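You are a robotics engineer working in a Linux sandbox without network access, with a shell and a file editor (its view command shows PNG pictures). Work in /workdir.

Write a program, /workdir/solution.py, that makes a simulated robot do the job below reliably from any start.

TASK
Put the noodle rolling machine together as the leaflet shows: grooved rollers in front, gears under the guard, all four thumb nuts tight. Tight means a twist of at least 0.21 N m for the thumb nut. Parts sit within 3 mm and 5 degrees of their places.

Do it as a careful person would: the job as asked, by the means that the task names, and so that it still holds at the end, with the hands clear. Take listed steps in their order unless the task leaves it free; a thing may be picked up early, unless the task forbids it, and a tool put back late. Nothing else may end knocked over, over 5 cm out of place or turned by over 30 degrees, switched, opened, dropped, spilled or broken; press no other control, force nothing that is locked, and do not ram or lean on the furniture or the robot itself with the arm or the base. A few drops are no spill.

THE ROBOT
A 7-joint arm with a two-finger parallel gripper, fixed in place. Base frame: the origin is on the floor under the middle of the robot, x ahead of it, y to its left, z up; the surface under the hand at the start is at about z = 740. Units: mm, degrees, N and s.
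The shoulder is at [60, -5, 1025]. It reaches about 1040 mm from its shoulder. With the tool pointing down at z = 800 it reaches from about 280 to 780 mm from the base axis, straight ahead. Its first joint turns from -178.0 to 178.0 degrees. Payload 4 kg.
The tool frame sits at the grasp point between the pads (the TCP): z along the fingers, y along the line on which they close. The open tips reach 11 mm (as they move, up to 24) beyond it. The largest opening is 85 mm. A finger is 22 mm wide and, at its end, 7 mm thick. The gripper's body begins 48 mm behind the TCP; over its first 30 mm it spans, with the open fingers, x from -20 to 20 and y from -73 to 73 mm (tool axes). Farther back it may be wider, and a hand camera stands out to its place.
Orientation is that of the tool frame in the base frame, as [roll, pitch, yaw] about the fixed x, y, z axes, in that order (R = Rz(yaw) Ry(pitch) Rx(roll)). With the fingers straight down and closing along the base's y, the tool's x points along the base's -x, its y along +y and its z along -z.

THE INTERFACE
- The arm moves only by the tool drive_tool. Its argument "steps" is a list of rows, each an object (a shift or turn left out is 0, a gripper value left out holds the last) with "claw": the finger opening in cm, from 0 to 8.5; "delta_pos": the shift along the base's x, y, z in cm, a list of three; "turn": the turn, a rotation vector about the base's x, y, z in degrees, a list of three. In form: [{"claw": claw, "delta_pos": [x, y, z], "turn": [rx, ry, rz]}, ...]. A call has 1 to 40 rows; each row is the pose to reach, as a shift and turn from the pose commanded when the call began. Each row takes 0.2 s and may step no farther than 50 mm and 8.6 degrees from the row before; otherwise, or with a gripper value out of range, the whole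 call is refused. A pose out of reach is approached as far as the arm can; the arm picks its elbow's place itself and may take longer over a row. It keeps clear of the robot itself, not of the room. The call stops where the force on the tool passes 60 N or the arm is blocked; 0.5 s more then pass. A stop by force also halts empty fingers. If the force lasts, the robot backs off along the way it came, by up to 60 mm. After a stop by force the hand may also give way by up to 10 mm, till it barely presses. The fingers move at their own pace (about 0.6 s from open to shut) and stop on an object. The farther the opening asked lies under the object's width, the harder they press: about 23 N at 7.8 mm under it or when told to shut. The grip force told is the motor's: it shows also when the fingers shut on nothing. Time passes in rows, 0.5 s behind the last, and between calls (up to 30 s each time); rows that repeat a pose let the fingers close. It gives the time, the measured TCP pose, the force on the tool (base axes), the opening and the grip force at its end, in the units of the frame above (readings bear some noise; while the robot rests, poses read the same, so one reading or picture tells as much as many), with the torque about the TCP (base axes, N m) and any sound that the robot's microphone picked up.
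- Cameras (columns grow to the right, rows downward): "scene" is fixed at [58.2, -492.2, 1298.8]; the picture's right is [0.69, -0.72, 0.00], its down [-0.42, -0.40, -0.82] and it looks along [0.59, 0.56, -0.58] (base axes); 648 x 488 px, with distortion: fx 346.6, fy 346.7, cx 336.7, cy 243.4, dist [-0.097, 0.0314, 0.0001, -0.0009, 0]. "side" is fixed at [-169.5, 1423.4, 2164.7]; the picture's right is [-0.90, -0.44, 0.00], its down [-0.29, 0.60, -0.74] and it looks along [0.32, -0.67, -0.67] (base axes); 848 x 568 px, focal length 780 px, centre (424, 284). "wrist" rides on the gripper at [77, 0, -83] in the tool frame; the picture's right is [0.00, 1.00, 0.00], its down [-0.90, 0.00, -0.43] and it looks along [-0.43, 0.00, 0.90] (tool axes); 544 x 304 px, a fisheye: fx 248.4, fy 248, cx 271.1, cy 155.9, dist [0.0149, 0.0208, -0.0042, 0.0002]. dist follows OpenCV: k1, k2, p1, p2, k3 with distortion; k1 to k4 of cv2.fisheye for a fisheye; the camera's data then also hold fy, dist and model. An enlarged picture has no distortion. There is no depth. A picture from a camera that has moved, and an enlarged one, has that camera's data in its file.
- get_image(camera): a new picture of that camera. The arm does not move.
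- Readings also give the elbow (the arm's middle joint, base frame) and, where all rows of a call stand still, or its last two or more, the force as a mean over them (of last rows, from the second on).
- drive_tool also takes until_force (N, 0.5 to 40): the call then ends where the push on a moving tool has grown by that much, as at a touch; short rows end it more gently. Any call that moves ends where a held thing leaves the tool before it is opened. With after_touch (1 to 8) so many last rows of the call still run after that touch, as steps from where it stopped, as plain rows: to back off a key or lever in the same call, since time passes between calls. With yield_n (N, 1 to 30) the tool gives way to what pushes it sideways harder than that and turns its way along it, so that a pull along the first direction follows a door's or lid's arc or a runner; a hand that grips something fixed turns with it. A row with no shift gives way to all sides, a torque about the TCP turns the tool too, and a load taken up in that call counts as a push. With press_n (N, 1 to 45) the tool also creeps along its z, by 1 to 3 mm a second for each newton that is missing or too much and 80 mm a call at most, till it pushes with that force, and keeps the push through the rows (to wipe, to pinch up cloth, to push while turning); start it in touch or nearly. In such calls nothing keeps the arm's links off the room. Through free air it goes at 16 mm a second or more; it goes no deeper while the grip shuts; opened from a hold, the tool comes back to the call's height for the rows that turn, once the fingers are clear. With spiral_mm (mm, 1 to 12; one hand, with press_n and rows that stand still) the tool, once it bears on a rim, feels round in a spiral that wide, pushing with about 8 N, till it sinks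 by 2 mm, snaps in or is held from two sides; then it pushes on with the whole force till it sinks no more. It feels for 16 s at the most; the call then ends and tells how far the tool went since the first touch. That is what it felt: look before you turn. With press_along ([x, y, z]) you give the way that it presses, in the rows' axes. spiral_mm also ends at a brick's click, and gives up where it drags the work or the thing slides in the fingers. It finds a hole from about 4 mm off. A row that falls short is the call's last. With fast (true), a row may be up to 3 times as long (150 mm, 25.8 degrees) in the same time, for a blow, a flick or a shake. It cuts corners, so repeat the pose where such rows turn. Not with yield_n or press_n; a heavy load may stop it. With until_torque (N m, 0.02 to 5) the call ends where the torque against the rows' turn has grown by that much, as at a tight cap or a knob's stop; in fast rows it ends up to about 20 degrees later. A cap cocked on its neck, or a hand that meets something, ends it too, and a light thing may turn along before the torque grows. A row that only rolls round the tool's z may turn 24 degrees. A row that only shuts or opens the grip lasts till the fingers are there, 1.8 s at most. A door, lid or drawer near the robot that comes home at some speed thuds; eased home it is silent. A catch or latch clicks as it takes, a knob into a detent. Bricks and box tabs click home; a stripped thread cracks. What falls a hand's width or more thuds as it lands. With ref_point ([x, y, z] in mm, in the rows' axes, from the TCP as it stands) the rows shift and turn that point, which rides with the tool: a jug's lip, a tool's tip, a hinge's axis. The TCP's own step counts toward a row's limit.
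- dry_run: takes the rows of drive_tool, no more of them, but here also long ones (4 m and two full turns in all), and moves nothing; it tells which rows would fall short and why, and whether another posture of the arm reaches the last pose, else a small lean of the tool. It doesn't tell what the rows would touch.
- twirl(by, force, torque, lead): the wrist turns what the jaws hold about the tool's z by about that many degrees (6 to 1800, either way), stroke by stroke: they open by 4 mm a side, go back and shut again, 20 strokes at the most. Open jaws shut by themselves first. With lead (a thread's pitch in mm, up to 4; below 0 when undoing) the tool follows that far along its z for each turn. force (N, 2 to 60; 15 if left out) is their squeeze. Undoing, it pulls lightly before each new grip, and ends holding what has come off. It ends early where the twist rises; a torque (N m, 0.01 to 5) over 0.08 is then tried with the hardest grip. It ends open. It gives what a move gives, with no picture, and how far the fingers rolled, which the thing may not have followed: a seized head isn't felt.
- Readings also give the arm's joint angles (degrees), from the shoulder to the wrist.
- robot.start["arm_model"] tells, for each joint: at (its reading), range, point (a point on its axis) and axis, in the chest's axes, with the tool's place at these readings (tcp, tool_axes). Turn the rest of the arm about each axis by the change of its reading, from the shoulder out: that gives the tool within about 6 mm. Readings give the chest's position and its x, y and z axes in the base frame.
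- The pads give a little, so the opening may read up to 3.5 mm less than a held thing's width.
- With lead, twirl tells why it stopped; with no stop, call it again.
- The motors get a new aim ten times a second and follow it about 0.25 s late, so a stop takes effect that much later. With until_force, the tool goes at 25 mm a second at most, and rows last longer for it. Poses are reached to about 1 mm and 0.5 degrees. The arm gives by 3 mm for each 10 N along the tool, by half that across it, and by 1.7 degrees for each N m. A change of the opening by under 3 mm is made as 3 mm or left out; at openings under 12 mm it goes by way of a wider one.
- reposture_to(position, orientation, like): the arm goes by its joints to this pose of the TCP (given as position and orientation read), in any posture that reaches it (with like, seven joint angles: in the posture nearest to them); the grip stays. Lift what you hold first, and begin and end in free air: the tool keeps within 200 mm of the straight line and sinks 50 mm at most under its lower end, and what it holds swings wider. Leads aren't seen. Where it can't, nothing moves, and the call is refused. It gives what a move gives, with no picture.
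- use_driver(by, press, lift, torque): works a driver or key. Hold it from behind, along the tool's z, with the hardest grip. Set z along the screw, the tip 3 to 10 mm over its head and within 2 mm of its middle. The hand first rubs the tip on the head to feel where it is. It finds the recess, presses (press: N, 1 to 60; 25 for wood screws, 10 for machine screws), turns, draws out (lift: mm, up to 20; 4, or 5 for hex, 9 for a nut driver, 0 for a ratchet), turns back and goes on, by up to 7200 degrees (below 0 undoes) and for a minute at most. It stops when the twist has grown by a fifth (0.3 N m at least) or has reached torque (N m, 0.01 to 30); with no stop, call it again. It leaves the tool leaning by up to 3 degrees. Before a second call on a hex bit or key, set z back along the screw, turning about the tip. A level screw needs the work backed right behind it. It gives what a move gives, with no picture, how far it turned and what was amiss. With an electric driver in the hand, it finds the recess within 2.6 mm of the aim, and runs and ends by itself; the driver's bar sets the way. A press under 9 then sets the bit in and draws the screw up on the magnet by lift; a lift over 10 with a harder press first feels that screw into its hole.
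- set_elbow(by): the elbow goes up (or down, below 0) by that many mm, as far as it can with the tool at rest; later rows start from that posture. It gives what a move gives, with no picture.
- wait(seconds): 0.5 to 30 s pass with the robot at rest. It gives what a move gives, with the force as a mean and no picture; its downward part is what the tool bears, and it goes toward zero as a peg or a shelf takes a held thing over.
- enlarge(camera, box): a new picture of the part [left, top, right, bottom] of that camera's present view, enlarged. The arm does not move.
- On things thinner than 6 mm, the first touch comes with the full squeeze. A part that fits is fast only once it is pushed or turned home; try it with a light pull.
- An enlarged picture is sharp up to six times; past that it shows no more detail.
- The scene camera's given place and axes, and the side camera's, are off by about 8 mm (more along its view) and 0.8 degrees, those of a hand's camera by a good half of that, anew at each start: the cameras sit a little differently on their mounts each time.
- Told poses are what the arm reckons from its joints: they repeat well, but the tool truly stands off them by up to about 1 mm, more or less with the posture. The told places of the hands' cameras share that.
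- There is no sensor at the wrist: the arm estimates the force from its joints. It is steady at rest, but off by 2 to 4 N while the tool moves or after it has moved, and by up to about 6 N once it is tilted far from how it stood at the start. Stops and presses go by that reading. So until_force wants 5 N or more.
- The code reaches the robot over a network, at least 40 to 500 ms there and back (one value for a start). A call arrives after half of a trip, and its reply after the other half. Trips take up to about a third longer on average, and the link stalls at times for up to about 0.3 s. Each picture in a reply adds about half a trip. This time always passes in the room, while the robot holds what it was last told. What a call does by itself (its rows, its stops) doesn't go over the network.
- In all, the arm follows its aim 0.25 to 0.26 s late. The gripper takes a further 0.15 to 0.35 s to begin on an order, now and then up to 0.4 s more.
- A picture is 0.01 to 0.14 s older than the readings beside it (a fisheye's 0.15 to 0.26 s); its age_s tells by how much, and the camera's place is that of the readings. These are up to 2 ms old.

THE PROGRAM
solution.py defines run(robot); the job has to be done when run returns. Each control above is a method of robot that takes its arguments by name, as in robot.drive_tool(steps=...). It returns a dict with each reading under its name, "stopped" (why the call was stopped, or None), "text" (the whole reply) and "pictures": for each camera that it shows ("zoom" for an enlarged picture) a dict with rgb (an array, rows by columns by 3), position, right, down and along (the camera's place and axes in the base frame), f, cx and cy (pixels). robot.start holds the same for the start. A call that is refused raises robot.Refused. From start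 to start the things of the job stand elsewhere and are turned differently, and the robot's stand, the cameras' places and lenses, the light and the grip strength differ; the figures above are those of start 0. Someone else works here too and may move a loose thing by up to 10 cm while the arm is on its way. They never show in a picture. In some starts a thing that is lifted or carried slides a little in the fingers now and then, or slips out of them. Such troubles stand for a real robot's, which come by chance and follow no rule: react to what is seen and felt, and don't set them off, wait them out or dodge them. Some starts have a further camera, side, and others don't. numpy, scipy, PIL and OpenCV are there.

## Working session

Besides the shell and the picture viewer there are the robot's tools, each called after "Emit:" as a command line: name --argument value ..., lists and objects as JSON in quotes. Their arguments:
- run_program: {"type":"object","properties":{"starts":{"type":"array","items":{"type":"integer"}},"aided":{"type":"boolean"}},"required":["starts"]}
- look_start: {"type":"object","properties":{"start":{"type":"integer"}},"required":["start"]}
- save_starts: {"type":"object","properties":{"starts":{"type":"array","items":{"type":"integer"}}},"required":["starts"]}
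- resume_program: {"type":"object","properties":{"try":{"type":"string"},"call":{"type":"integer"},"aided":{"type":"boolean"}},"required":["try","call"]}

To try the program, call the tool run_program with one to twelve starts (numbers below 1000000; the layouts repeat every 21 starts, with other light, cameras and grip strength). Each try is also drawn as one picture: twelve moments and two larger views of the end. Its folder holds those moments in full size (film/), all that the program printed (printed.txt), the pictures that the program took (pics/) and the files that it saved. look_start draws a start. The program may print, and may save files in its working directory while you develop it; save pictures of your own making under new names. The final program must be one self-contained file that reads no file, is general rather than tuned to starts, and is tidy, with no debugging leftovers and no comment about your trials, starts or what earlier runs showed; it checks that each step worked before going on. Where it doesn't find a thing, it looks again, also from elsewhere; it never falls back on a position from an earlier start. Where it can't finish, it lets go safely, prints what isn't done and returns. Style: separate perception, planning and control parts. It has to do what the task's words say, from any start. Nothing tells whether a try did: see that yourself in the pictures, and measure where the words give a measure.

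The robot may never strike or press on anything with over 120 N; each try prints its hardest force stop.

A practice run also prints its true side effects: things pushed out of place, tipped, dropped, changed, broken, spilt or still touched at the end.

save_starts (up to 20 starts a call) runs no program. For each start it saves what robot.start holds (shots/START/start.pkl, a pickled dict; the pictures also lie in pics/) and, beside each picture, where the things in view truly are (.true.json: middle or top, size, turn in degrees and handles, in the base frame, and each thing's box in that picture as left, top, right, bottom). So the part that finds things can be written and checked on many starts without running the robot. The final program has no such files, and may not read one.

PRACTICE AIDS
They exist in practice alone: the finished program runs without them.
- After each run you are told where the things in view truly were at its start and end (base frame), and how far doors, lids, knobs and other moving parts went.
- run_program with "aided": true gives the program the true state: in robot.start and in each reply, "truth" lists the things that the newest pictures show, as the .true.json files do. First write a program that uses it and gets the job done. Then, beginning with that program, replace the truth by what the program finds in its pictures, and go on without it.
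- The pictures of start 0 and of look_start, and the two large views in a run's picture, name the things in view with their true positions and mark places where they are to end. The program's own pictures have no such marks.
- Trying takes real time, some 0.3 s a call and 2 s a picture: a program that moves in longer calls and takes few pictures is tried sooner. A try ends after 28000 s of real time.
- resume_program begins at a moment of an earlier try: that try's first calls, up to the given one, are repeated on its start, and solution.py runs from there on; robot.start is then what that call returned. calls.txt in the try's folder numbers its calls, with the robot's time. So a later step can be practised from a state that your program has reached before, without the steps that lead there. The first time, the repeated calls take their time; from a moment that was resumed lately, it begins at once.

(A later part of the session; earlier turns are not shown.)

```bash
cd /workdir/src; cat h_job.py | head -290
```

```text
# ======================================================================================
# Control: the job
# ======================================================================================

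CALIBRATION_VIEWS = [(135, 45, 330), (100, 10, 260), (60, 45, 380), (20, 20, 300), (-20, 0, 380), (-60, 40, 280),
                     (-100, 15, 400), (-135, 45, 320)]
SURVEY_POINTS = [(-110, -450), (230, -450), (230, -150), (-110, -150), (-110, 150), (230, 150), (230, 450), (-110, 450)]
STROKE = 7.5 * 360 / KNURL_RIDGES  # ends between two ridges, so a nut that turned along looks different
MOVES_PER_SEAT = 16


class Job:
    """Looks, picks and places until the machine is together."""

    def __init__(self, robot):
        self.arm = Arm(robot)
        self.camera = HandCamera(self.arm)
        self.scene, self.seats = None, seats_of_leaflet()
        self.held, self.hold = None, None

    # ---- moving through free air ----

    def cloud(self):
        points = hand_cloud(self.arm.opening)
        return np.vstack([points, apply(self.hold, self.held.part.kind.shape.sketch)]) if self.held else points

    def surroundings(self):
        return self.scene.surroundings(*([self.held.part] if self.held else []))

    def check_grip(self):
        if self.held and (self.arm.opening < max(self.held.grasp.width - 6, 0.3) or self.arm.lost_hold):
            self.lose_part("slipped out of the fingers")

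    def lose_part(self, how):
        part, self.held = self.held.part, None
        self.scene.forget(part, apply(self.arm.tool @ self.hold, part.kind.shape.middle))
        raise Setback(f"the {part.kind.name} {how}")

    def must(self, arrived, what):
        self.check_grip()
        if not arrived:
            raise Setback(what)

    def cross(self, goal):
        risk = self.scene.drop_risk if self.held else lambda points: 3 * rise(points[:, 2], BENCH_HEIGHT + 150, BENCH_HEIGHT + 110)
        path = plan_path(self.arm.tool, self.arm.roll, goal, self.cloud(), self.surroundings(), risk)
        if path is None:
            raise Setback("no free path")
        self.must(self.arm.follow(path, 30.0 if self.held else 44.0), "stopped on the way")

    def go_home(self):
        self.cross(home_pose(self.arm.tool))
        if self.arm.drift > 15 and not self.arm.reposture():
            self.cross(home_pose(self.arm.tool, lean=65))  # the wrist can turn over only where it is nearly straight
            self.arm.reposture()
            self.cross(home_pose(self.arm.tool))

    def travel(self, goal):
        """Goes to a pose in free air, and raises the elbow, which drifts aside on the way."""
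        try:
            self.cross(goal)
        except Setback:
            if self.arm.reply["stopped"] or self.arm.lost_hold:
                raise
            self.go_home()
            self.cross(goal)
        if self.arm.drift > 15:
            self.arm.raise_elbow()
        if self.arm.drift > 60:
            self.go_home()
            self.cross(goal)

    def withdraw(self, direction, least=0.0):
        goal = way_out(self.arm.tool, direction, self.cloud(), self.surroundings(), least)
        self.must(self.arm.drive(paced(straight(self.arm.tool, goal), 20.0) + [goal]), "stopped while withdrawing")

    # ---- looking ----

    def view_from(self, point, radius, options):
        tool = best_viewpoint(self.camera.mount, point, options, self.cloud(), self.surroundings())
        if tool is None:
            return []
        self.travel(tool)
        return [self.camera.picture(point, radius)]

    def view_from_above(self, point, radius, distance, side=0, slant=0):
        side += bearing(point - SHOULDER)
        return self.view_from(point, radius, [
            (abs(tilted - slant) / 10 + abs(turned) / 40 + more / 50, distance + more, side + turned, tilted, 18)
            for tilted in range(-45, 41, 5) for turned in both_ways(30, 60) for more in (0, 100)])

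    def far_views(self):
        """Views from the cameras in the room, and then from the hand's, high over several sides."""
        yield from (fixed_view(picture) for name, picture in self.arm.robot.start["pictures"].items() if name != "wrist")
        for side in both_ways(45):
            stances = stances_through([stance_of(self.arm.tool, self.arm.roll), np.r_[480 * heading(side) + 110 * Z, 0, 0, 0]])
            self.arm.follow([self.arm.tool] + [pose_of(stance) for stance in stances])
            yield self.camera.picture(apply(self.arm.tool, 400 * Z), 450)

    def measure_base(self):
        for machine in map(find_base, self.far_views()):
            if machine is not None and self.calibrate_on(machine):
                return
        raise Impasse("the base is nowhere to be seen")

    def calibrate_on(self, machine):
        """Measures the base and the hand camera's place together, from close views; tells whether these show the base."""
        self.scene, middle, views = Scene(machine), apply(machine, (0, -10, 40)), []
        self.go_home()
        for side, slant, distance in CALIBRATION_VIEWS:
            side += bearing(middle - SHOULDER)
            views += self.view_from(middle, 165, [
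                (less / 20 + more / 60 + abs(turned) / 20, distance + more, side + turned, slant - less, 25)
                for less in (0, 10, 20, 30) for more in (0, 50, 100) for turned in both_ways(15)])
        self.camera.gain = bench_gain(views, self.scene.machine)
        for view in views:
            view.gain = self.camera.gain
        for spread in (10, 4):
            found = calibrate(views, self.scene.machine, spread)
            if found is None:
                return False
            self.scene.machine, correction = found
            self.camera.mount = self.camera.mount @ correction
            for view in views:
                view.pose = view.pose @ correction
        return True

    def survey(self, side=0, fallen=False):
        """Looks over the whole bench, and gives the parts that are newly found."""
        views = []
        for x, y in SURVEY_POINTS:
            views += self.view_from_above(apply(self.scene.bench, (x, y, 0)), 275, 540, side)
        if self.scene.leaflet is None:
            self.scene.chart(views)
        self.scene.prune(views)
        found = self.scene.find_flat(views, (self.scene.bench, *self.scene.limits), fallen)
        dump('survey', views, self.scene.bodies())  # DEV
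        note('survey: missing', [(k.name, self.scene.missing(k)) for k in PARTS if self.scene.missing(k)])  # DEV
        return found

    def review(self, point):
        """Looks round a point of the bench from two sides."""
        area = self.scene.area_round(point, 170)
        views = [view for side in (-60, 60) for view in self.view_from_above(place_of(area[0]), 200, 380, side, 15)]
        self.scene.prune(views)
        dump('review', views, self.scene.bodies())  # DEV
        self.examine(self.scene.find_flat(views, area, fallen=True))
        self.examine(self.scene.find_perched(views, area))
        note('  review', point, 'missing', [(k.name, self.scene.missing(k)) for k in PARTS if self.scene.missing(k)])  # DEV

    def examine(self, parts):
        """Looks closely, from all sides, at those of some newly found parts that aren't beyond doubt."""
        for part in parts:
            if part.perched or part.merit < 0.82:
                radius = part.kind.shape.radius
                views = [view for side, slant in ((-85, 25), (0, 10), (85, 25), (0, -25))
                         for view in self.view_from_above(part.middle, radius + 30, 170 + 1.5 * radius, side, slant)]
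                dump('examine', views, self.scene.bodies())  # DEV
                if views:
                    self.scene.reconsider(part, views)

    def look_for(self, kind):
        """Searches for a part round the place where one was lost, and everywhere if there is no other."""
        point = self.scene.last_seen.get(kind)
        if point is not None:
            for side in range(0, 360, 90):
                if not self.scene.loose(kind):
                    self.review(point + 200 * heading(side))
        for side, fallen in ((0, False), (60, True)):
            if not self.scene.loose(kind):
                self.examine(self.survey(side, fallen))
        if not self.scene.loose(kind):
            raise Impasse(f"a {kind.name} is nowhere to be seen")

    def observe(self, part):
        """Measures a loose part anew from where the hand is."""
        kind, others = part.kind, self.scene.bodies(part)
        view = self.camera.picture(part.middle, kind.shape.radius + 12)
        if view.shows(skin_in_sight(kind.shape, part.pose, view.eye, 40)[0], others).mean() < 0.3:
            return
        turns = twins(kind.shape)[:2 if kind is GUARD and kind.rank(part.pose) == 0 else 1]
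        guesses = [dataclasses.replace(part, pose=part.pose @ spin) for spin in turns]
        merit, seen = max(((refit(guess, [view], others), guess) for guess in guesses), key=lambda item: item[0])
        note('  see', part.kind.name, '%.2f' % merit, untwist(inverse(part.pose) @ seen.pose))  # DEV
        dump('see', [view], [seen.body], others)  # DEV
        if merit < 0.5:
            self.scene.misses.append(part.pose)
            self.scene.forget(part, part.middle)
            raise Setback(f"the {kind.name} isn't where it was")
        if kind is NUT:
            seen.pose = seen.pose @ turn(Z, -untwist(inverse(part.pose) @ seen.pose)[5])
        turned, part.pose = gap(part.pose, seen.pose)[1], seen.pose
        if turned > 15:
            raise Setback(f"the {kind.name} lies otherwise than it seemed")

    def measure_hold(self):
        """Measures how the held part sits in the fingers, where it may have slid."""
        shape, tool = self.held.part.kind.shape, self.arm.tool
        view = self.camera.picture(apply(tool @ self.hold, shape.middle), shape.radius + 10)
        pose, merit = fit_in_hand(self.held.part.kind, tool @ self.hold, view, tool)
        note('  hold %.2f' % merit, untwist(inverse(tool) @ pose @ inverse(self.hold)), 'width', self.arm.opening, 'F', self.arm.force)  # DEV
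        dump('hold', [view], [(shape, pose)])  # DEV
        self.check_grip()
        if merit > 0.5:
            self.hold = inverse(tool) @ pose
        return merit > 0.5

    def machine_near(self, seat):
        """The machine's frame as the hand camera shows it round a seat."""
        scene, target = self.scene, place_of(self.scene.machine @ seat.pose)
        hidden_by = [(self.held.part.kind.shape, self.arm.tool @ self.hold)]
        hidden_by += [part.body for part in scene.loose() if part is not self.held.part]
        if seat.guide is None:
            view = self.camera.picture((target + place_of(scene.machine)) / 2 + 20 * Z, 150)
            machine = scene.local_correction(view, target, hidden_by) @ scene.machine
            dump('machine', [view], [(s, machine @ inverse(scene.machine) @ p) for s, p in scene.assembly()])  # DEV
        else:
            guide = seat.guide.part
            view = self.camera.picture(target + 15 * Z, 70)
            pivot = shift(*target) @ turn(Z, bearing(scene.machine[:3, 0]))
            spread = (0.7, 2.0 if guide.kind is DRIVE else 0.7, 0.3, 0.03, 0.03, 0.2)
            pose = fine_fit([guide.body], [view], pivot, spread, hidden_by + scene.assembly(guide),
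                            reaches=(8, 6, 4, 3, 2.5)) @ guide.pose
            dump('machine', [view], [(guide.kind.shape, pose)])  # DEV
            machine = pose @ inverse(seat.guide.nominal(scene.machine, pose))
        note('  machine', untwist(inverse(scene.machine @ shift(*place_of(seat.pose))) @ machine @ shift(*place_of(seat.pose))))  # DEV
        return machine

    def seen_seated(self, seat, without=None, least=0.45):
        """The pose of the part that is in a seat, as seen from here or else from two more sides; None if none is."""
        shape, others = seat.kind.shape, self.scene.bodies(without)
        middle = apply(self.scene.machine @ seat.pose, shape.middle)
        for side in (None, -60, 60):
            views = ([self.camera.picture(middle, shape.radius + 25)] if side is None else
                     self.view_from_above(middle, shape.radius + 25, 150 + 1.5 * shape.radius, side, 25))
            pose, merit = fit_in_seat(seat, self.scene.machine, views, others) if views else (None, 0)
            if merit > least:
                return pose
        return None

    # ---- handling ----

    def pick(self, move):
        arm, part, grasp = self.arm, move.part, move.grasp
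        arm.set_opening(move.opening)
        tool = grasp.on(part.pose)
        self.travel(way_out(tool, -tool[:3, 2], self.cloud(), self.surroundings(), 80))
        self.observe(part)
        tool = grasp.on(part.pose)
        reached = arm.line(tool @ shift(z=-45), 20.0) and arm.slide(place_of(tool) - place_of(arm.tool), 5.0, until_force=8)
        note('  at grasp', untwist(inverse(tool) @ arm.tool), arm.reply['stopped'])  # DEV
        if reached:
            arm.set_opening(0)
            note('  closed', arm.opening, arm.reply['gripper_force'], untwist(inverse(tool) @ arm.tool), arm.force)  # DEV
        excess, askew = arm.opening - grasp.width, 0.6 * abs(grasp.skew)
        if not reached or not -min(5, grasp.width - 0.3) < excess < 2 + askew:
            arm.set_opening(move.opening)
            self.withdraw(-tool[:3, 2], 80)
            self.scene.forget(part, part.middle)
            raise Setback(f"the grasp on the {part.kind.name} failed")
        if grasp.skew:
            jammed = dataclasses.replace(grasp, skew=grasp.skew * rise(excess, 0, askew))
            part.pose = tool @ inverse(jammed.on(part.pose)) @ part.pose
        miss = place_of(inverse(arm.tool) @ tool) * [1, 0, 1]
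        self.held, self.hold = move, shift(*miss) @ inverse(tool) @ part.pose
        self.withdraw(way_up(part, tool, arm.opening, self.scene.obstacles(part)), 20)

    def release(self, opening):
        self.held.part.pose, self.held = self.arm.tool @ self.hold, None
        self.arm.set_opening(opening)

    def push_along(self, way, goal, beyond, speed, force):
        """Slides along a way to so far beyond a pose, or till it is blocked; gives what is left to that pose."""
        def left():
            return (place_of(goal) - place_of(self.arm.tool)) @ way

        if left() + beyond > 0.3:
            self.arm.slide((left() + beyond) * way, speed, until_force=force)
        note('    push left %.1f' % left(), 'off', (inverse(goal) @ self.arm.tool)[:3, 3], 'F', self.arm.force, self.arm.reply['stopped'])  # DEV
        self.check_grip()
        return left()

    def set_down(self, goal):
        arm = self.arm
        self.travel(way_out(goal @ inverse(self.hold), Z, self.cloud(), self.surroundings(), 30))
        self.measure_hold()
        tool = goal @ inverse(self.hold)
        if arm.line(moved(tool, 10 * Z), 15.0, until_force=8):
```

```bash
cd /workdir/src; sed -n 290,529p h_job.py
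```

```text
        if arm.line(moved(tool, 10 * Z), 15.0, until_force=8):
            self.push_along(-Z, tool, 3.0, 1.5, 6)
        self.check_grip()
        part = self.held.part
        part.perched &= goal is part.pose
        self.release(arm.opening + 14)
        part.pose = goal if part.perched else settled(part.kind, goal, self.scene.bench)
        self.withdraw(-arm.tool[:3, 2], 80)
        self.observe(part)

    def enter(self, move):
        """Brings the held part into its seat as far as the hand takes it; gives the tool's pose for that."""
        arm, seat = self.arm, move.seat
        way = self.scene.machine[:3, :3] @ seat.way
        before = moved(move.goal @ inverse(self.hold), -(seat.travel + 10) * way)
        self.travel(way_out(before, Z, self.cloud(), self.surroundings()))
        self.must(self.measure_hold(), f"the {seat.name} isn't seen well in the fingers")
        goal = self.machine_near(seat) @ inverse(self.scene.machine) @ move.goal
        tool = goal @ inverse(self.hold)
        if abs(way[2]) < 0.5:
            self.must(arm.line(moved(tool, -(seat.travel + 10) * way), 15.0), "stopped before the seat")
        arm.aim(moved(tool, -(seat.travel + 3) * way), place_of(self.hold))
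        note('  aimed', untwist(inverse(moved(goal, -(seat.travel + 3) * way)) @ arm.tool @ self.hold))  # DEV
        axis = self.scene.machine[:3, 1]
        for nudge in ((0, 0, 8), (0, 1.2, 8), (1.2, 0.5, 8), (-1.2, 0.5, 8)):
            if seat.kind is GUARD:  # its foot is too far from the fingers to be felt in
                arm.aim(moved(tool, self.scene.machine[:3, :3] @ nudge), place_of(self.hold))
            left = self.push_along(way, tool, seat.press, 1.5, 7)
            if left < (7 if seat.kind in ROLLERS else 2.5):
                return tool
            if seat.kind is not GUARD:
                arm.feel_in(way)
                note('    felt', [l for l in arm.reply['text'].splitlines() if 'went' in l or 'stopped' in l])  # DEV
            if seat.kind in ROLLERS:  # the slots don't hold it along its axis
                arm.slide((place_of(tool) - place_of(arm.tool)) @ axis * axis, 1.5, until_force=7)
        arm.slide((place_of(tool) - place_of(arm.tool)) @ way * way - (seat.travel + 10) * way, 6.0)
        self.must(False, f"the {seat.name} doesn't go in")

    def tighten(self, nut):
        """Screws a thumb nut down to a pose, until the hardest grip slips on it three times without turning it."""
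        arm, angles, lead = self.arm, [], STROKE / 360 * THREAD_PITCH
        start = pose_of(np.r_[place_of(nut) + (4.5 + tip_reach(29)) * Z - SHOULDER, 0, 0, STROKE / 2])
        if lean_of(arm.tool) > 3 or gap(arm.tool, start)[0] > 25:
            self.withdraw(-arm.tool[:3, 2], 40)
            arm.set_opening(40)
            self.travel(moved(start, 40 * Z))
        else:
            arm.spin(stance_of(arm.tool, arm.roll)[5] - STROKE / 2, 40)
        for stroke in range(24):
            if stroke == 0 or max(gap(arm.tool, start)) > 1.2:
                arm.line(start, 12.0)
            turned = arm.spin(STROKE, 0, lead)
            note('    stroke', stroke, apply(inverse(self.scene.machine), place_of(arm.tool)), 'w', arm.opening, 'F', arm.force, arm.reply['torque'], arm.reply['stopped'], arm.reply['joint angles'])  # DEV
            if not turned or abs(arm.opening - 28.5) > 3:
                arm.set_opening(40)
                return False
            arm.spin(-STROKE, 40, -lead)
            if stroke >= 10:
                angles.append(knurl_angle(self.camera.picture(apply(nut, NUT.shape.middle), 22), nut))
                note('    knurl %.1f' % angles[-1])  # DEV
            if len(angles) >= 4 and np.abs(wrap(np.diff(angles[-4:]) * KNURL_RIDGES)).max() < 4 * KNURL_RIDGES:
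                return True
        return False

    def come_down(self, place, closing, opening):
        """Lowers the upright tool to a place, its fingers closing along a line; gives that pose."""
        tool = min((frame(place, np.cross(s * closing, -Z), s * closing, -Z) for s in SIGNS), key=lambda pose: Posture(pose).strain())
        self.arm.set_opening(opening)
        self.travel(way_out(tool, Z, hand_cloud(opening), self.surroundings(), 40))
        self.arm.aim(moved(tool, 10 * Z), np.zeros(3))
        self.arm.slide(-10 * Z, 3.0, until_force=8)
        return tool

    def slide_home(self, part, goal):
        """Pinches the wheel or a roller at its very top, where the fingers clear the machine, and slides it along its axis."""
        arm, axis = self.arm, self.scene.machine[:3, 1]
        closing, width, height = (axis, 16, 36.5) if part.kind is WHEEL else (np.cross(axis, Z), 32, -2)
        rest = (place_of(goal) - place_of(part.pose)) @ axis
        tool = self.come_down(place_of(part.pose) + (height + tip_reach(width)) * Z, closing, width + 9)
        arm.set_opening(0)
        note('  home', arm.opening, rest, untwist(inverse(tool) @ arm.tool), arm.force)  # DEV
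        for _ in range(2):
            self.push_along(np.sign(rest) * axis, moved(tool, rest * axis), 0.3, 1.5, 7)
        arm.set_opening(width + 5)
        self.withdraw(Z, 60)

    def square_table(self, goal):
        """Pushes on the feed table's rear edge with both fingers, which turns it square on its post."""
        back, left = self.scene.machine[:3, :2].T
        tool = self.come_down(place_of(goal) + (26 + 11 + 10) * back + (41 + tip_reach(76)) * Z, left, 76)
        self.push_along(-back, moved(tool, -10 * back), 0.8, 1.5, 6)
        self.arm.slide(8 * back, 4.0)
        self.withdraw(Z, 80)

    def ease_upright(self, goal):
        """Lets the guard, which leans on the inner finger, down along that finger's tip; falling upright, it would skid."""
        arm = self.arm
        inner = -np.sign(arm.tool[:3, 1] @ goal[:3, 0])
        tip = np.array([0, inner * arm.opening / 2, tip_reach(arm.opening)])
        tool = turn(goal[:3, 1], 16) @ arm.tool
        end = apply(goal, (-15.5, apply(inverse(goal) @ arm.tool, tip)[1], 90))
        arm.line(moved(tool, end - apply(tool, tip)), 3.0, until_force=6)
        note('  eased', apply(inverse(goal) @ arm.tool, tip), arm.force, arm.reply['stopped'])  # DEV
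        arm.slide(12 * Z, 2.0)

    def install(self, move):
        arm, seat, part, machine = self.arm, move.seat, move.part, self.scene.machine
        tool = self.enter(move)
        if seat.kind is GUARD:
            tool = moved(tool, -3.3 * machine[:3, 1])  # snug against the rail
            arm.aim(tool, place_of(self.hold))
            self.push_along(-Z, tool, 2.7, 1.0, 5)
        self.release(move.grasp.width + {FEED_TABLE: 5, GUARD: 6}.get(seat.kind, 8))
        nominal = machine @ seat.nominal(machine, part.pose)
        if seat.kind is NUT:
            return self.fasten(seat, part)
        if seat.kind is GUARD:
            self.ease_upright(nominal)
        if seat.kind is WHEEL:
            self.withdraw(-arm.tool[:3, 2], 30)
            self.slide_home(part, nominal)
            part.pose = nominal
        else:
            part.pose = nominal
            self.withdraw(-arm.tool[:3, 2], 60)
        self.confirm(seat, part)

    def fasten(self, seat, nut):
        """Makes tight a nut that sits on its stud."""
        nut.pose = shift(*nut.pose[:2, 3], (self.scene.machine @ seat.pose)[2, 3])
        tight = any(self.tighten(nut.pose) for _ in range(2))
        self.withdraw(Z, 60)
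        if not tight:
            self.scene.forget(nut, nut.middle)
            raise Setback(f"the {seat.name} doesn't get tight")
        self.confirm(seat, nut)

    def confirm(self, seat, part):
        """Checks that a part is in its seat, and sets right what is only out along its axis or turned on its post."""
        for tries_left in (2, 1, 0):
            pose = self.seen_seated(seat, part)
            if pose is None:
                self.scene.forget(part, part.middle)
                raise Setback(f"the {seat.name} isn't seen in its place")
            part.pose, nominal = pose, self.scene.machine @ seat.nominal(self.scene.machine, pose)
            distance, angle = gap(nominal, pose)
            if tries_left and seat.kind in (WHEEL, *ROLLERS) and abs((inverse(nominal) @ pose)[0, 3]) > 1.6:
                self.slide_home(part, nominal)
            elif tries_left and seat.kind is FEED_TABLE and angle > 2:
                self.square_table(nominal)
            else:
                break
        if distance > 3 or (angle > 5 and seat.kind is not NUT):
            raise Setback(f"the {seat.name} is out of its place")
        seat.part, part.fitted = part, True

    # ---- the job as a whole ----

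    def recover(self, seat):
        """Looks for what was lost: in the seat, if it was lost over that, and round about."""
        scene = self.scene
        while scene.unreviewed and any(map(scene.missing, PARTS)):
            point = scene.unreviewed.pop()
            over_seat = np.linalg.norm((point - place_of(scene.machine @ seat.pose))[:2]) < 40
            pose = self.seen_seated(seat, least=0.7) if over_seat and scene.missing(seat.kind) and seat.kind is not NUT else None
            if pose is not None:
                scene.parts.append(Thing(seat.kind, pose))
                return self.confirm(seat, scene.parts[-1])
            self.review(point)
        scene.unreviewed = []
        for nut in scene.loose(NUT) if seat.kind is NUT else []:
            offset = inverse(scene.machine @ seat.pose) @ nut.pose
            if np.linalg.norm(offset[:2, 3]) < 4 and offset[2, 3] < 9.5 and offset[2, 2] > 0.9:
                return self.fasten(seat, nut)

    def advance(self, seat):
        """Carries out one move toward filling a seat."""
        if self.held is None:
            self.recover(seat)
            if seat.part is not None:
                return
            self.look_for(seat.kind)
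            move = plan_rescue(self.scene, self.seats) or plan_move(self.scene, seat, self.seats)
            if move is None:
                raise Impasse(f"no way is found to fetch the {seat.name}")
            note(seat.name, '<-', move.part.kind.name, move.part.middle, 'seat' if move.seat else 'bench', 'w', move.grasp.width, move.opening, 'lean %.0f' % lean_of(move.part.pose @ move.grasp.tool), 'skew', move.grasp.skew, 't', self.arm.reply['time_s'])  # DEV
            self.pick(move)
        move = self.held
        move.attempts += 1
        if move.attempts > 2:
            self.set_down(move.part.pose)
        elif move.seat:
            self.install(move)
        else:
            self.set_down(move.goal)

    def fill(self, seat):
        for _ in range(MOVES_PER_SEAT):
            try:
                self.advance(seat)
            except Setback as setback:
                print(f"Trying again: {setback}.")
                note('SETBACK', setback)  # DEV
                self.get_clear()
            if seat.part is not None:
                return
        raise Impasse(f"the {seat.name} couldn't be fitted")

    def get_clear(self):
        """Takes the hand out of a tight place."""
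        with contextlib.suppress(Setback):
            self.withdraw(Z if self.held else -self.arm.tool[:3, 2], 20)

    def finish(self):
        """Puts back what the hand still holds, or else lowers it where it is, and takes the hand away."""
        arm = self.arm
        with contextlib.suppress(Setback, arm.robot.Refused):
            if self.held:
                self.set_down(self.held.part.pose)
        with contextlib.suppress(Setback, arm.robot.Refused):
            if self.held:
                arm.slide((BENCH_HEIGHT - arm.tool[2, 3]) * Z, 5.0, until_force=6)
                self.release(arm.opening + 14)
            if self.scene:
                self.get_clear()
                self.cross(home_pose(arm.tool))


def run(robot):
    job = Job(robot)
    try:
        job.measure_base()
        job.survey()
        for seat in job.seats:
            job.fill(seat)
    except (Impasse, Setback, robot.Refused) as reason:
        print(f"Stopped: {reason}.")
    job.finish()
    left = [seat.name for seat in job.seats if seat.part is None]
    print("Not fitted: " + ", ".join(left) + "." if left else "The machine is together.")
```

```bash
cd /workdir/src; cat f_grasps.py
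```

```text
# ======================================================================================
# Planning: grasps, seats and moves
# ======================================================================================

@dataclass(eq=False)
class Grasp:
    """The tool's pose in a part's frame, and the part's width between the pads.

    With a skew, the hand comes turned so far about the vertical, and the shutting fingers swing the part after it.
    """
    tool: np.ndarray
    width: float
    cost: float
    skew: float = 0.0

    def on(self, pose):
        """The tool's pose for taking a part that lies at a pose."""
        tool = pose @ self.tool
        if self.skew:
            pivot = shift(*apply(tool, (tip_reach(self.width) - 8) * Z))
            tool = pivot @ turn(Z, self.skew) @ inverse(pivot) @ tool
        return tool


def both_ways(*angles):
    return (0,) + tuple(sign * angle for angle in angles for sign in SIGNS)


ALL_ROUND = tuple(range(-165, 181, 15))
GOOD_ENOUGH = 6.0  # the cost up to which a part goes straight into its seat


def pinches(point, closing, width, depths, tilts=(0,), approach=-Z, asides=(0,), cost=0.0, frames=(np.eye(4),)):
    """Grasps about a point, tilted about the closing line.

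    The finger tips reach beyond the point by one of the depths and stand off it by one of the asides; the first is best.
    """
    grasps = []
    for (rank, depth), aside, tilt, sign in itertools.product(enumerate(depths), asides, tilts, SIGNS):
        y, z = sign * closing, turn(closing, tilt)[:3, :3] @ approach
        tool = frame(point + (depth - tip_reach(width)) * z + aside * np.cross(y, z), np.cross(y, z), y, z)
        grasps += [Grasp(base @ tool, width, cost + 0.25 * rank + abs(aside) / 30) for base in frames]
    return grasps


def wheel_grasps():
    rolls = [turn(X, roll) for roll in ALL_ROUND]
    rim = pinches((0, 0, 36), X, 16, (6, 10), both_ways(20), frames=rolls)
    hub = pinches((9, 0, 0), Y, 24, (0,), both_ways(20, 40, 60), -X, (0, -11, 11), 2.0, rolls[:12])
    handle = pinches((-22, 0, 26), Y, 13.8, (8, 3), both_ways(30, 60), X, cost=2.0,
                     frames=[shift(z=26) @ roll @ shift(z=-26) for roll in rolls[:12:2]])
    return rim + hub + handle


def feed_table_grasps():
    ends = [np.eye(4), turn(Z, 180)]
    return (pinches((0, 0, 48), Y, 53, (4.5, 10), ALL_ROUND)
            + pinches((50, 0, 50), Y, 53, (12,), ALL_ROUND, cost=2.5, frames=ends)
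            + pinches((0, 0, 15), X, 60, (8, 3), ALL_ROUND, cost=2.0)
            + pinches((58.8, 0, 58), X, 2.6, (6, 3, 0), both_ways(15, 30, 45), cost=5.0, frames=ends))


def guard_grasps():
    top = pinches((-5.1, 0, 90), X, 18.8, (8, 18), both_ways(10, 20, 35, 50))
    sides = [pinches((-7, s * 54, 60), Y, 4, (5, 1), ALL_ROUND, cost=3.0) for s in SIGNS]
    foot = [pinches((6 + 11 * abs(math.sin(math.radians(tilt))), 0, 2), Z, 3.9, (0,), (tilt,), -X, cost=5.0)
            for tilt in both_ways(15, 30, 45)]
    return sum(sides + foot, top)


ROLLS = [turn(X, roll) for roll in both_ways(12, 24)]
ROLLER_GRASPS = pinches((4, 0, 0), Y, 32, (8,), both_ways(12, 24), asides=(0, -25, 25), frames=ROLLS)
GRASPS = {
    FRAME: pinches((0, 0, 82), X, 18, (23, 16, 6), both_ways(10, 20, 35))
    + pinches((0, 0, 80), Y, 46.4, (-4, -8), ALL_ROUND, cost=3.0),
    BAR: pinches((0, 0, 6), X, 17.8, (3.8, 1), both_ways(15) + (165, 180, 195), asides=(0, -12, 12))
    + pinches((0, 0, 6), Z, 12, (0,), (0, 180), X, cost=1.0),
    BLOCK: pinches((0, 0, 11), X, 24.8, (4, 0), ALL_ROUND, asides=(0, -4, 4))
    + pinches((0, 0, 11), Y, 22, (4, 1), ALL_ROUND, asides=(0, -4, 4), cost=1.0),
    NUT: pinches((0, 0, 9.5), X, 29, (6.5, 3), ALL_ROUND, asides=(0, -5, 5), frames=[turn(Z, yaw) for yaw in range(0, 180, 15)]),
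    GUARD: guard_grasps(), FEED_TABLE: feed_table_grasps(), WHEEL: wheel_grasps(),
    GROOVED: ROLLER_GRASPS, SMOOTH: ROLLER_GRASPS, DRIVE: ROLLER_GRASPS}


def twins(shape):
    """The turns about its middle that leave a block or a bar looking the same."""
    return [shift(*shape.middle) @ spin @ shift(*-shape.middle) for spin in (np.eye(4), turn(Z, 180), turn(X, 180), turn(Y, 180))]


@functools.lru_cache(maxsize=None)
def set_down_poses(kind, rank):
    """The poses, each with a cost, from which a part that is let go comes to lie in the rests of a rank."""
    shape, rests = kind.shape, kind.rests[rank]
    if kind is WHEEL:
        return [(abs(rest[2, 2] + 1) * (rank == 0), rest) for rest in rests]
    if kind in (BLOCK, BAR):
        rests = [rest @ twin for rest in rests for twin in twins(shape)]
    if kind is NUT and rank == 1:
        rests = [rest @ turn(Z, yaw) for rest in rests for yaw in ALL_ROUND]
    tilts = {BAR: [(Y, 48), (Y, -48)], BLOCK: [(axis, 20) for axis in (X, -X, Y, -Y)],
             NUT: [(heading(yaw), 25) for yaw in ALL_ROUND] * (rank == 0)}.get(kind, [])
    return ([(0.0, resting(shape, rest)) for rest in rests]
            + [(1.0, resting(shape, turn(*tilt) @ rest)) for rest in rests for tilt in tilts])


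@dataclass(eq=False)
class Seat:
    """A part's place in the machine's frame, and how the part gets there.

    The part may sit there with any of the turns. The hand brings it to let_go from that place, after a travel
    along the way from where it enters, and presses so much further. The guide is the seat of the part that it goes on.
    """
    name: str
    kind: Kind
    pose: np.ndarray
    travel: float
    turns: list
    way: np.ndarray = dataclasses.field(default_factory=lambda: -Z)
    let_go: np.ndarray = dataclasses.field(default_factory=lambda: np.eye(4))
    guide: "Seat" = None
    press: float = 2.5
    part: Thing = None
    detours: int = 0

    def nominal(self, machine, pose):
        """The allowed pose that is nearest to a given one, in the machine's frame."""
        return min((self.pose @ spin for spin in self.turns), key=lambda place: gap(machine @ place, pose)[1])


def seats_of_leaflet():
    """The places of the parts, in the leaflet's order."""
    def at(x, y, z):
        return shift(x, y, z) @ turn(Z, -90)

    ends, sides, rows = [np.eye(4), turn(Z, 180)], {"left": STUD_Y, "right": -STUD_Y}, {"front": -1, "rear": 1}
    seats = [Seat(f"{side} frame", FRAME, at(0, y, 0), STUD_TOP, ends) for side, y in sides.items()]
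    for name, kind, x, z in (("lower front", GROOVED, -SLOT_X, LOWER_AXLE), ("lower rear", SMOOTH, SLOT_X, LOWER_AXLE),
                             ("upper front", GROOVED, -SLOT_X, UPPER_AXLE), ("drive", DRIVE, SLOT_X, UPPER_AXLE)):
        seats.append(Seat(f"{name} roller", kind, at(x, 0, z), FRAME_TOP + 6 - z, ROLLS))
    corners = [(f"{row} {side}", sign, y) for (side, y), (row, sign) in itertools.product(sides.items(), rows.items())]
    drive, lip = seats[-1], shift(14, 0, 0)
    seats += [Seat(f"{name} block", BLOCK, at(sign * SLOT_X, y, UPPER_AXLE + 6), 17, twins(BLOCK.shape),
                   let_go=shift(z=6), guide=seats[y < 0], press=0) for name, sign, y in corners]
    seats += [Seat(f"{side} bar", BAR, at(0, y, FRAME_TOP), STUD_TOP - FRAME_TOP, twins(BAR.shape))
              for side, y in sides.items()]
    seats += [Seat(f"{name} nut", NUT, at(sign * STUD_X, y, BAR_TOP), STUD_TOP - BAR_TOP - 8,
                   [turn(Z, yaw) for yaw in range(0, 360, 30)], let_go=shift(z=8)) for name, sign, y in corners]
    return seats + [
        Seat("feed table", FEED_TABLE, at(POST_X, 0, 0), 5, ends, let_go=shift(z=POST_TOP - 5) @ turn(X, -4)),
        Seat("gear guard", GUARD, at(0, -111.5, 0), 82, ends[:1], press=0,
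             let_go=shift(-1.2, 0, 2) @ lip @ turn(Y, 6) @ inverse(lip)),
        Seat("hand wheel", WHEEL, at(SLOT_X, SHAFT_SHOULDER + 13.5, UPPER_AXLE), 24,
             [turn(X, roll) for roll in range(0, 360, 15)], -Y, shift(-6), drive, 0)]


@dataclass
class Move:
    """Taking a part with a grasp, from fingers opened so wide, and leaving it at a pose: in a seat or on the bench."""
    part: Thing
    grasp: Grasp
    opening: float
    goal: np.ndarray
    seat: Seat = None
    attempts: int = 0


def fit_in_seat(seat, machine, views, others):
    """The pose of a part in a seat that best explains the views, and how well it does."""
    shape = seat.kind.shape
    places = [machine @ seat.pose @ spin for spin in (seat.turns if seat.kind is WHEEL else seat.turns[:1])]
    nominal = max(places, key=lambda place: agreement(shape, place, views, others))
    spread = np.array(seat.kind.play) * [0.6, 0.4, 0, 0, 0, 0.3] + [0, 0, 0.1, 0.03, 0.03, 0]
    pose = max((fit(shape, nominal @ shift(along), views, level_frame(nominal), spread, others)
                for along in (both_ways(5) if seat.kind in ROLLERS else [0])), key=lambda place: agreement(shape, place, views, others))
    note('  inspect %.2f' % agreement(shape, pose, views, others), untwist(inverse(nominal) @ pose))  # DEV
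    dump('inspect', views, [(shape, pose)], others)  # DEV
    return pose, agreement(shape, pose, views, others)


def settled(kind, pose, bench):
    """The pose in which a part comes to rest when it is let go just so; its given pose if that isn't on the bench."""
    if kind not in (BLOCK, BAR, NUT):
        return pose
    up = max(np.vstack([np.eye(3), -np.eye(3)]), key=lambda axis: axis @ pose[2, :3])
    if kind is NUT and not up[2]:
        up = unit(pose[2, :3] * [1, 1, 0])
    up = pose[:3, :3] @ up
    tilt = turn(unit(np.cross(up, Z)), angle_between(up, Z)) @ moved(pose, -place_of(pose))
    return moved(resting(kind.shape, tilt), np.r_[apply(pose, kind.shape.middle)[:2], bench[2, 3]])


def run_out(kind, pose):
    """The poses that a part may pass once it is set down: the wheel rolls on until its handle hangs lowest."""
    if kind is not WHEEL or abs(pose[2, 0]) > 0.3:
        return []
    angle = math.atan2(pose[2, 1], -pose[2, 2])
    return [moved(pose @ turn(X, math.degrees(roll)), 42 * roll * np.cross(pose[:3, 0], Z))
            for roll in spanning(-0.15 * angle, 1.15 * angle, 0.6)]


def lean_of(tool):
    return math.degrees(math.acos(max(-1.0, min(1.0, -tool[2, 2]))))


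def awkwardness(tool, lean_weight):
    """What a tool pose costs; infinite if it is out of reach."""
    strain = Posture(tool).strain() if lean_of(tool) < 78 else 1.0
    return np.inf if strain >= 1.0 else 2.0 * strain ** 2 + lean_weight * lean_of(tool)


def way_up(part, tool, opening, obstacles):
    """The direction in which to lift a part: straight up, unless something hangs over it."""
    def room(way):
        steps = [distance * way for distance in (8, 16, 28)]
        return min(hand_room([moved(tool, step) for step in steps], opening, obstacles),
                   *(clearance(part.kind.shape, moved(part.pose, step), obstacles, 0.0) + 1.5 for step in steps))

    slanted = [unit(Z + slope * heading(side)) for slope in (0.6, 1.5) for side in range(0, 360, 45)]
    return Z if room(Z) > 0 else max([Z] + slanted, key=room)


def above_bench(tool, opening, height):
    """Whether the hand keeps off a bench of some height."""
    lowest = [(shape.sketch @ tool[2, :3]).min() + tool[2, 3] - height for shape in (hand_shape(round(opening)), WRIST)]
    return lowest[0] > 1.0 and lowest[1] > 9.0


def hand_room(poses, opening, obstacles):
    """The least room, up to 6 mm, that the fingers keep at these poses; the wrist and the arm need more."""
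    room = open_room(poses, WRIST.wire, obstacles, 14.0) - 8.0
    for pose in poses:
        room = clearance(hand_shape(round(min(opening, 85))), pose, obstacles, room) if room > 0 else room
    return room


class Planner:
    """Chooses moves for one part. Some loose parts may be ignored as obstacles, and some points shunned as places."""

    def __init__(self, scene, part, ignored=(), skews=(0,), shunned=()):
        self.scene, self.part, self.ignored, self.skews, self.shunned = scene, part, ignored, skews, shunned
        self.obstacles = scene.obstacles(part, *ignored)
        self.loose = [other.body for other in scene.loose() if other is not part and other not in ignored]

    def taking(self, pose, grasp):
        """The cost of tightness and the finger opening for taking the part where it lies at a pose."""
        tool, shape, best = grasp.on(pose), self.part.kind.shape, (np.inf, None)
        poses = [tool @ shift(z=-back) for back in (0, 15, 35, 60)]
        if grasp.skew:
            before, after = (clearance(shape, at, self.obstacles, 0.0) for at in (pose, tool @ inverse(grasp.tool)))
            if after < before - 8:
                return best
        if Posture(poses[-1]).strain() < 1.05:
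            for margin in (14, 9, 6, 3.5):
                opening = min(grasp.width + margin + 0.7 * abs(grasp.skew), 85)
                if hand_room(poses[:2], opening, [(shape, pose)]) > 0.8:
                    room = hand_room(poses, opening, self.obstacles)
                    cost = (14 - margin) / 10 + 3 * rise(room, 5, 1) if room > 1.0 else np.inf
                    best = min(best, (cost, opening), key=lambda item: item[0])
                    if room > 5:
                        break
        return best

    def seating(self, goal, grasp, seat):
        """The cost of tightness for leaving the part in its seat."""
        way = self.scene.machine[:3, :3] @ seat.way
        poses = [moved(goal, -back * way) for back in np.linspace(0, seat.travel + 15, 5)]
        tools = [pose @ grasp.tool for pose in poses]
        if Posture(tools[-1]).strain() > 1.0 or min(clearance(self.part.kind.shape, pose, self.loose, 3) for pose in poses) < 3:
            return np.inf
        if hand_room(tools, grasp.width + 8, self.loose) < 3:
            return np.inf
        room = hand_room(tools, grasp.width + 2, self.obstacles) + 2 * (self.part.kind is FEED_TABLE)
        return rise(room, 4, 0) if room > 0 else np.inf

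    def grasps(self, pose):
        """The grasps that the arm reaches on the part at a pose, with their costs, cheapest first."""
        grasps = [dataclasses.replace(grasp, skew=skew, cost=grasp.cost + abs(skew) / 8)
                  for grasp in GRASPS[self.part.kind] for skew in self.skews
                  if lean_of(pose @ grasp.tool) < 78 and (skew == 0 or abs((pose @ grasp.tool)[2, 1]) < 0.2)]
        rated = [(grasp.cost + awkwardness(grasp.on(pose), 0.05), grasp) for grasp in grasps
                 if above_bench(pose @ grasp.tool, grasp.width, self.scene.bench[2, 3])]
        return sorted((item for item in rated if item[0] < np.inf), key=lambda item: item[0])

    def to_seat(self, pose, seat):
        """The best move of the part from a pose straight into its seat, and its cost."""
        goals = [self.scene.machine @ seat.pose @ seat.let_go @ spin for spin in seat.turns]
        best = (np.inf, None)
        for cost, grasp in self.grasps(pose):
            if cost >= best[0]:
                break
            ends = [(awkwardness(goal @ grasp.tool, 0.06), goal) for goal in goals]
            ends = sorted((end for end in ends if cost + end[0] < best[0]), key=lambda end: end[0])[:3]
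            tightness, opening = self.taking(pose, grasp) if ends else (np.inf, None)
            for more, goal in ends:
                total = cost + tightness + more
                total += self.seating(goal, grasp, seat) if total < best[0] else np.inf
                if total < best[0]:
                    best = (total, Move(self.part, grasp, opening, goal, seat))
        return best

    def free_places(self):
        """Points on the bench with room for the part, within easy reach, the nearest to it first."""
        scene, shape = self.scene, self.part.kind.shape
        edge = shape.radius * np.array([0.7, -0.7]) + [25, -25]
        spots = grid(scene.bench, *(scene.limits + edge), 30)
        machine_room = (block_of_room((-110, 130), (-160, 190), (-20, 200)), scene.machine)
        room = np.min([other.distance(apply(inverse(there), spots[:, None] + np.outer([5, 20, 70], Z)).reshape(-1, 3))
                       .reshape(-1, 3).min(1) for other, there in self.obstacles + [machine_room]], axis=0)
        reach = np.linalg.norm((spots - SHOULDER)[:, :2], axis=1)
        cost = (np.abs(reach - 520) + 0.15 * np.linalg.norm(spots - self.part.middle, axis=1)
                + 4 * np.maximum(shape.radius + 45 - room, 0)
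                + sum(4 * np.maximum(shape.radius + 200 - np.linalg.norm(spots - point, axis=1), 0) for point in self.shunned))
        places = []
        for spot in spots[np.argsort(cost)][np.sort(cost) < 600]:
            if all(np.linalg.norm(spot - place) > 70 for place in places):
                places.append(spot)
        return places[:6]

    def turnings(self, pose, rank):
        """The few cheapest ways to take the part and lay it in the rests of a rank: (cost, grasp, opening, rest)."""
        ways, found, checked = [], [], {}
        for cost, grasp in self.grasps(pose):
            for extra, rest in set_down_poses(self.part.kind, rank):
                tool = rest @ grasp.tool
                if lean_of(tool) < 78 and above_bench(tool, grasp.width + 6, 0.0):
                    ways.append((cost + extra + 0.03 * lean_of(tool), grasp, rest))
        for cost, grasp, rest in sorted(ways, key=lambda way: way[0]):
            if grasp not in checked:
                tightness, opening = checked[grasp] = self.taking(pose, grasp)
                found += [(cost + tightness, grasp, opening, rest)] * (opening is not None)
            if len(found) >= 8:
                break
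        return found

    def set_downs(self, rank):
        """Moves of the part to free places, into the rests of a rank; a few for each place."""
        turnings = self.turnings(self.part.pose, rank)
        for place in self.free_places() if turnings else []:
            moves = [(cost, Move(self.part, grasp, opening, moved(turn(Z, yaw) @ rest, place)))
                     for cost, grasp, opening, rest in turnings for yaw in range(0, 360, 30)]
            moves = [(cost + awkwardness(move.goal @ move.grasp.tool, 0.0), move) for cost, move in moves]
            goals = []
            for cost, move in sorted(moves, key=lambda item: item[0])[:40]:
                if (cost < np.inf and len(goals) < 6 and all(gap(move.goal, goal)[1] > 25 for goal in goals)
                        and clearance(self.part.kind.shape, move.goal, self.obstacles, 20) >= 20
                        and hand_room([move.goal @ move.grasp.tool], move.grasp.width + 10, self.obstacles) > 5
                        and all(clearance(self.part.kind.shape, pose, self.obstacles, 8) >= 8 and self.scene.inland(place_of(pose)) > 60
                                for pose in run_out(self.part.kind, move.goal))):
                    goals.append(move.goal)
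                    yield move

    def to_bench(self, seat):
        """A move of the part to a free place, where it lies as well as can be.

        Best is a pose from which it goes into its seat, next one from which it can be turned further.
        """
        later = Planner(self.scene, self.part, self.ignored)
        for rank in range(self.part.kind.rank(self.part.pose) + 1):
            best = (np.inf, None)
            for move in self.set_downs(rank):
                cost = later.to_seat(move.goal, seat)[0]
                if cost < GOOD_ENOUGH:
                    return move
                if rank:
                    cost = min([cost] + [10 + way[0] for better in range(rank) for way in later.turnings(move.goal, better)])
                best = min(best, (min(cost, 100), move), key=lambda item: item[0])
            if best[1]:
                return best[1]
        return None


def plan_rescue(scene, seats):
    """A move, to a free place, of a part that the growing machine would shut in; None if there is no such part."""
    for part in scene.loose():
        own = [k for k, seat in enumerate(seats) if seat.kind is part.kind and seat.part is None]
        if own and np.linalg.norm(part.middle - place_of(scene.machine)) < 260:
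            later = Planner(scene, part, scene.loose())
            later.obstacles += [(seat.kind.shape, scene.machine @ seat.pose) for seat in seats[:own[-1]] if seat.part is None]
            if not any(later.taking(part.pose, grasp)[0] < 2.5 for _, grasp in later.grasps(part.pose)):
                move = Planner(scene, part).to_bench(seats[own[0]])
                if move:
                    return move
    return None


def hindrances(scene, part, seat, most):
    """The loose parts without which a part would go into its seat at less than some cost; none if that doesn't help."""
    def helps(ignored):
        return Planner(scene, part, ignored).to_seat(part.pose, seat)[0] < most

    ends = np.array([part.middle, place_of(scene.machine @ seat.pose)])
    near = sorted((other for other in scene.loose() if other is not part),
                  key=lambda other: np.linalg.norm(other.middle - ends, axis=1).min())[:5]
    if not helps(near):
        return []
    for other in near[::-1]:
        if helps([rest for rest in near if rest is not other]):
            near.remove(other)
    return near


def plan_move(scene, seat, seats):
    """The next move toward filling a seat: of a part into it, or of a part or what hinders it to a free place."""
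    parts = scene.loose(seat.kind)
    cost, move = min((Planner(scene, part).to_seat(part.pose, seat) for part in parts), key=lambda item: item[0])
    if cost < GOOD_ENOUGH + max(seat.detours - 3, 0):
        return move
    seat.detours += 1
    hindered = [(part, hindrances(scene, part, seat, min(cost - 1, GOOD_ENOUGH))) for part in parts]
    for part, others in sorted(hindered, key=lambda item: len(item[1])):
        for other in others:
            its_seat = next(later for later in seats if later.kind is other.kind and later.part is None)
            clearing = Planner(scene, other, shunned=[part.middle]).to_bench(its_seat)
            if clearing:
                return clearing
    planners = (Planner(scene, part, skews=skews) for skews in ((0,), both_ways(15, 30, 42)) for part in parts)
    return next(filter(None, (planner.to_bench(seat) for planner in planners)), move)
```

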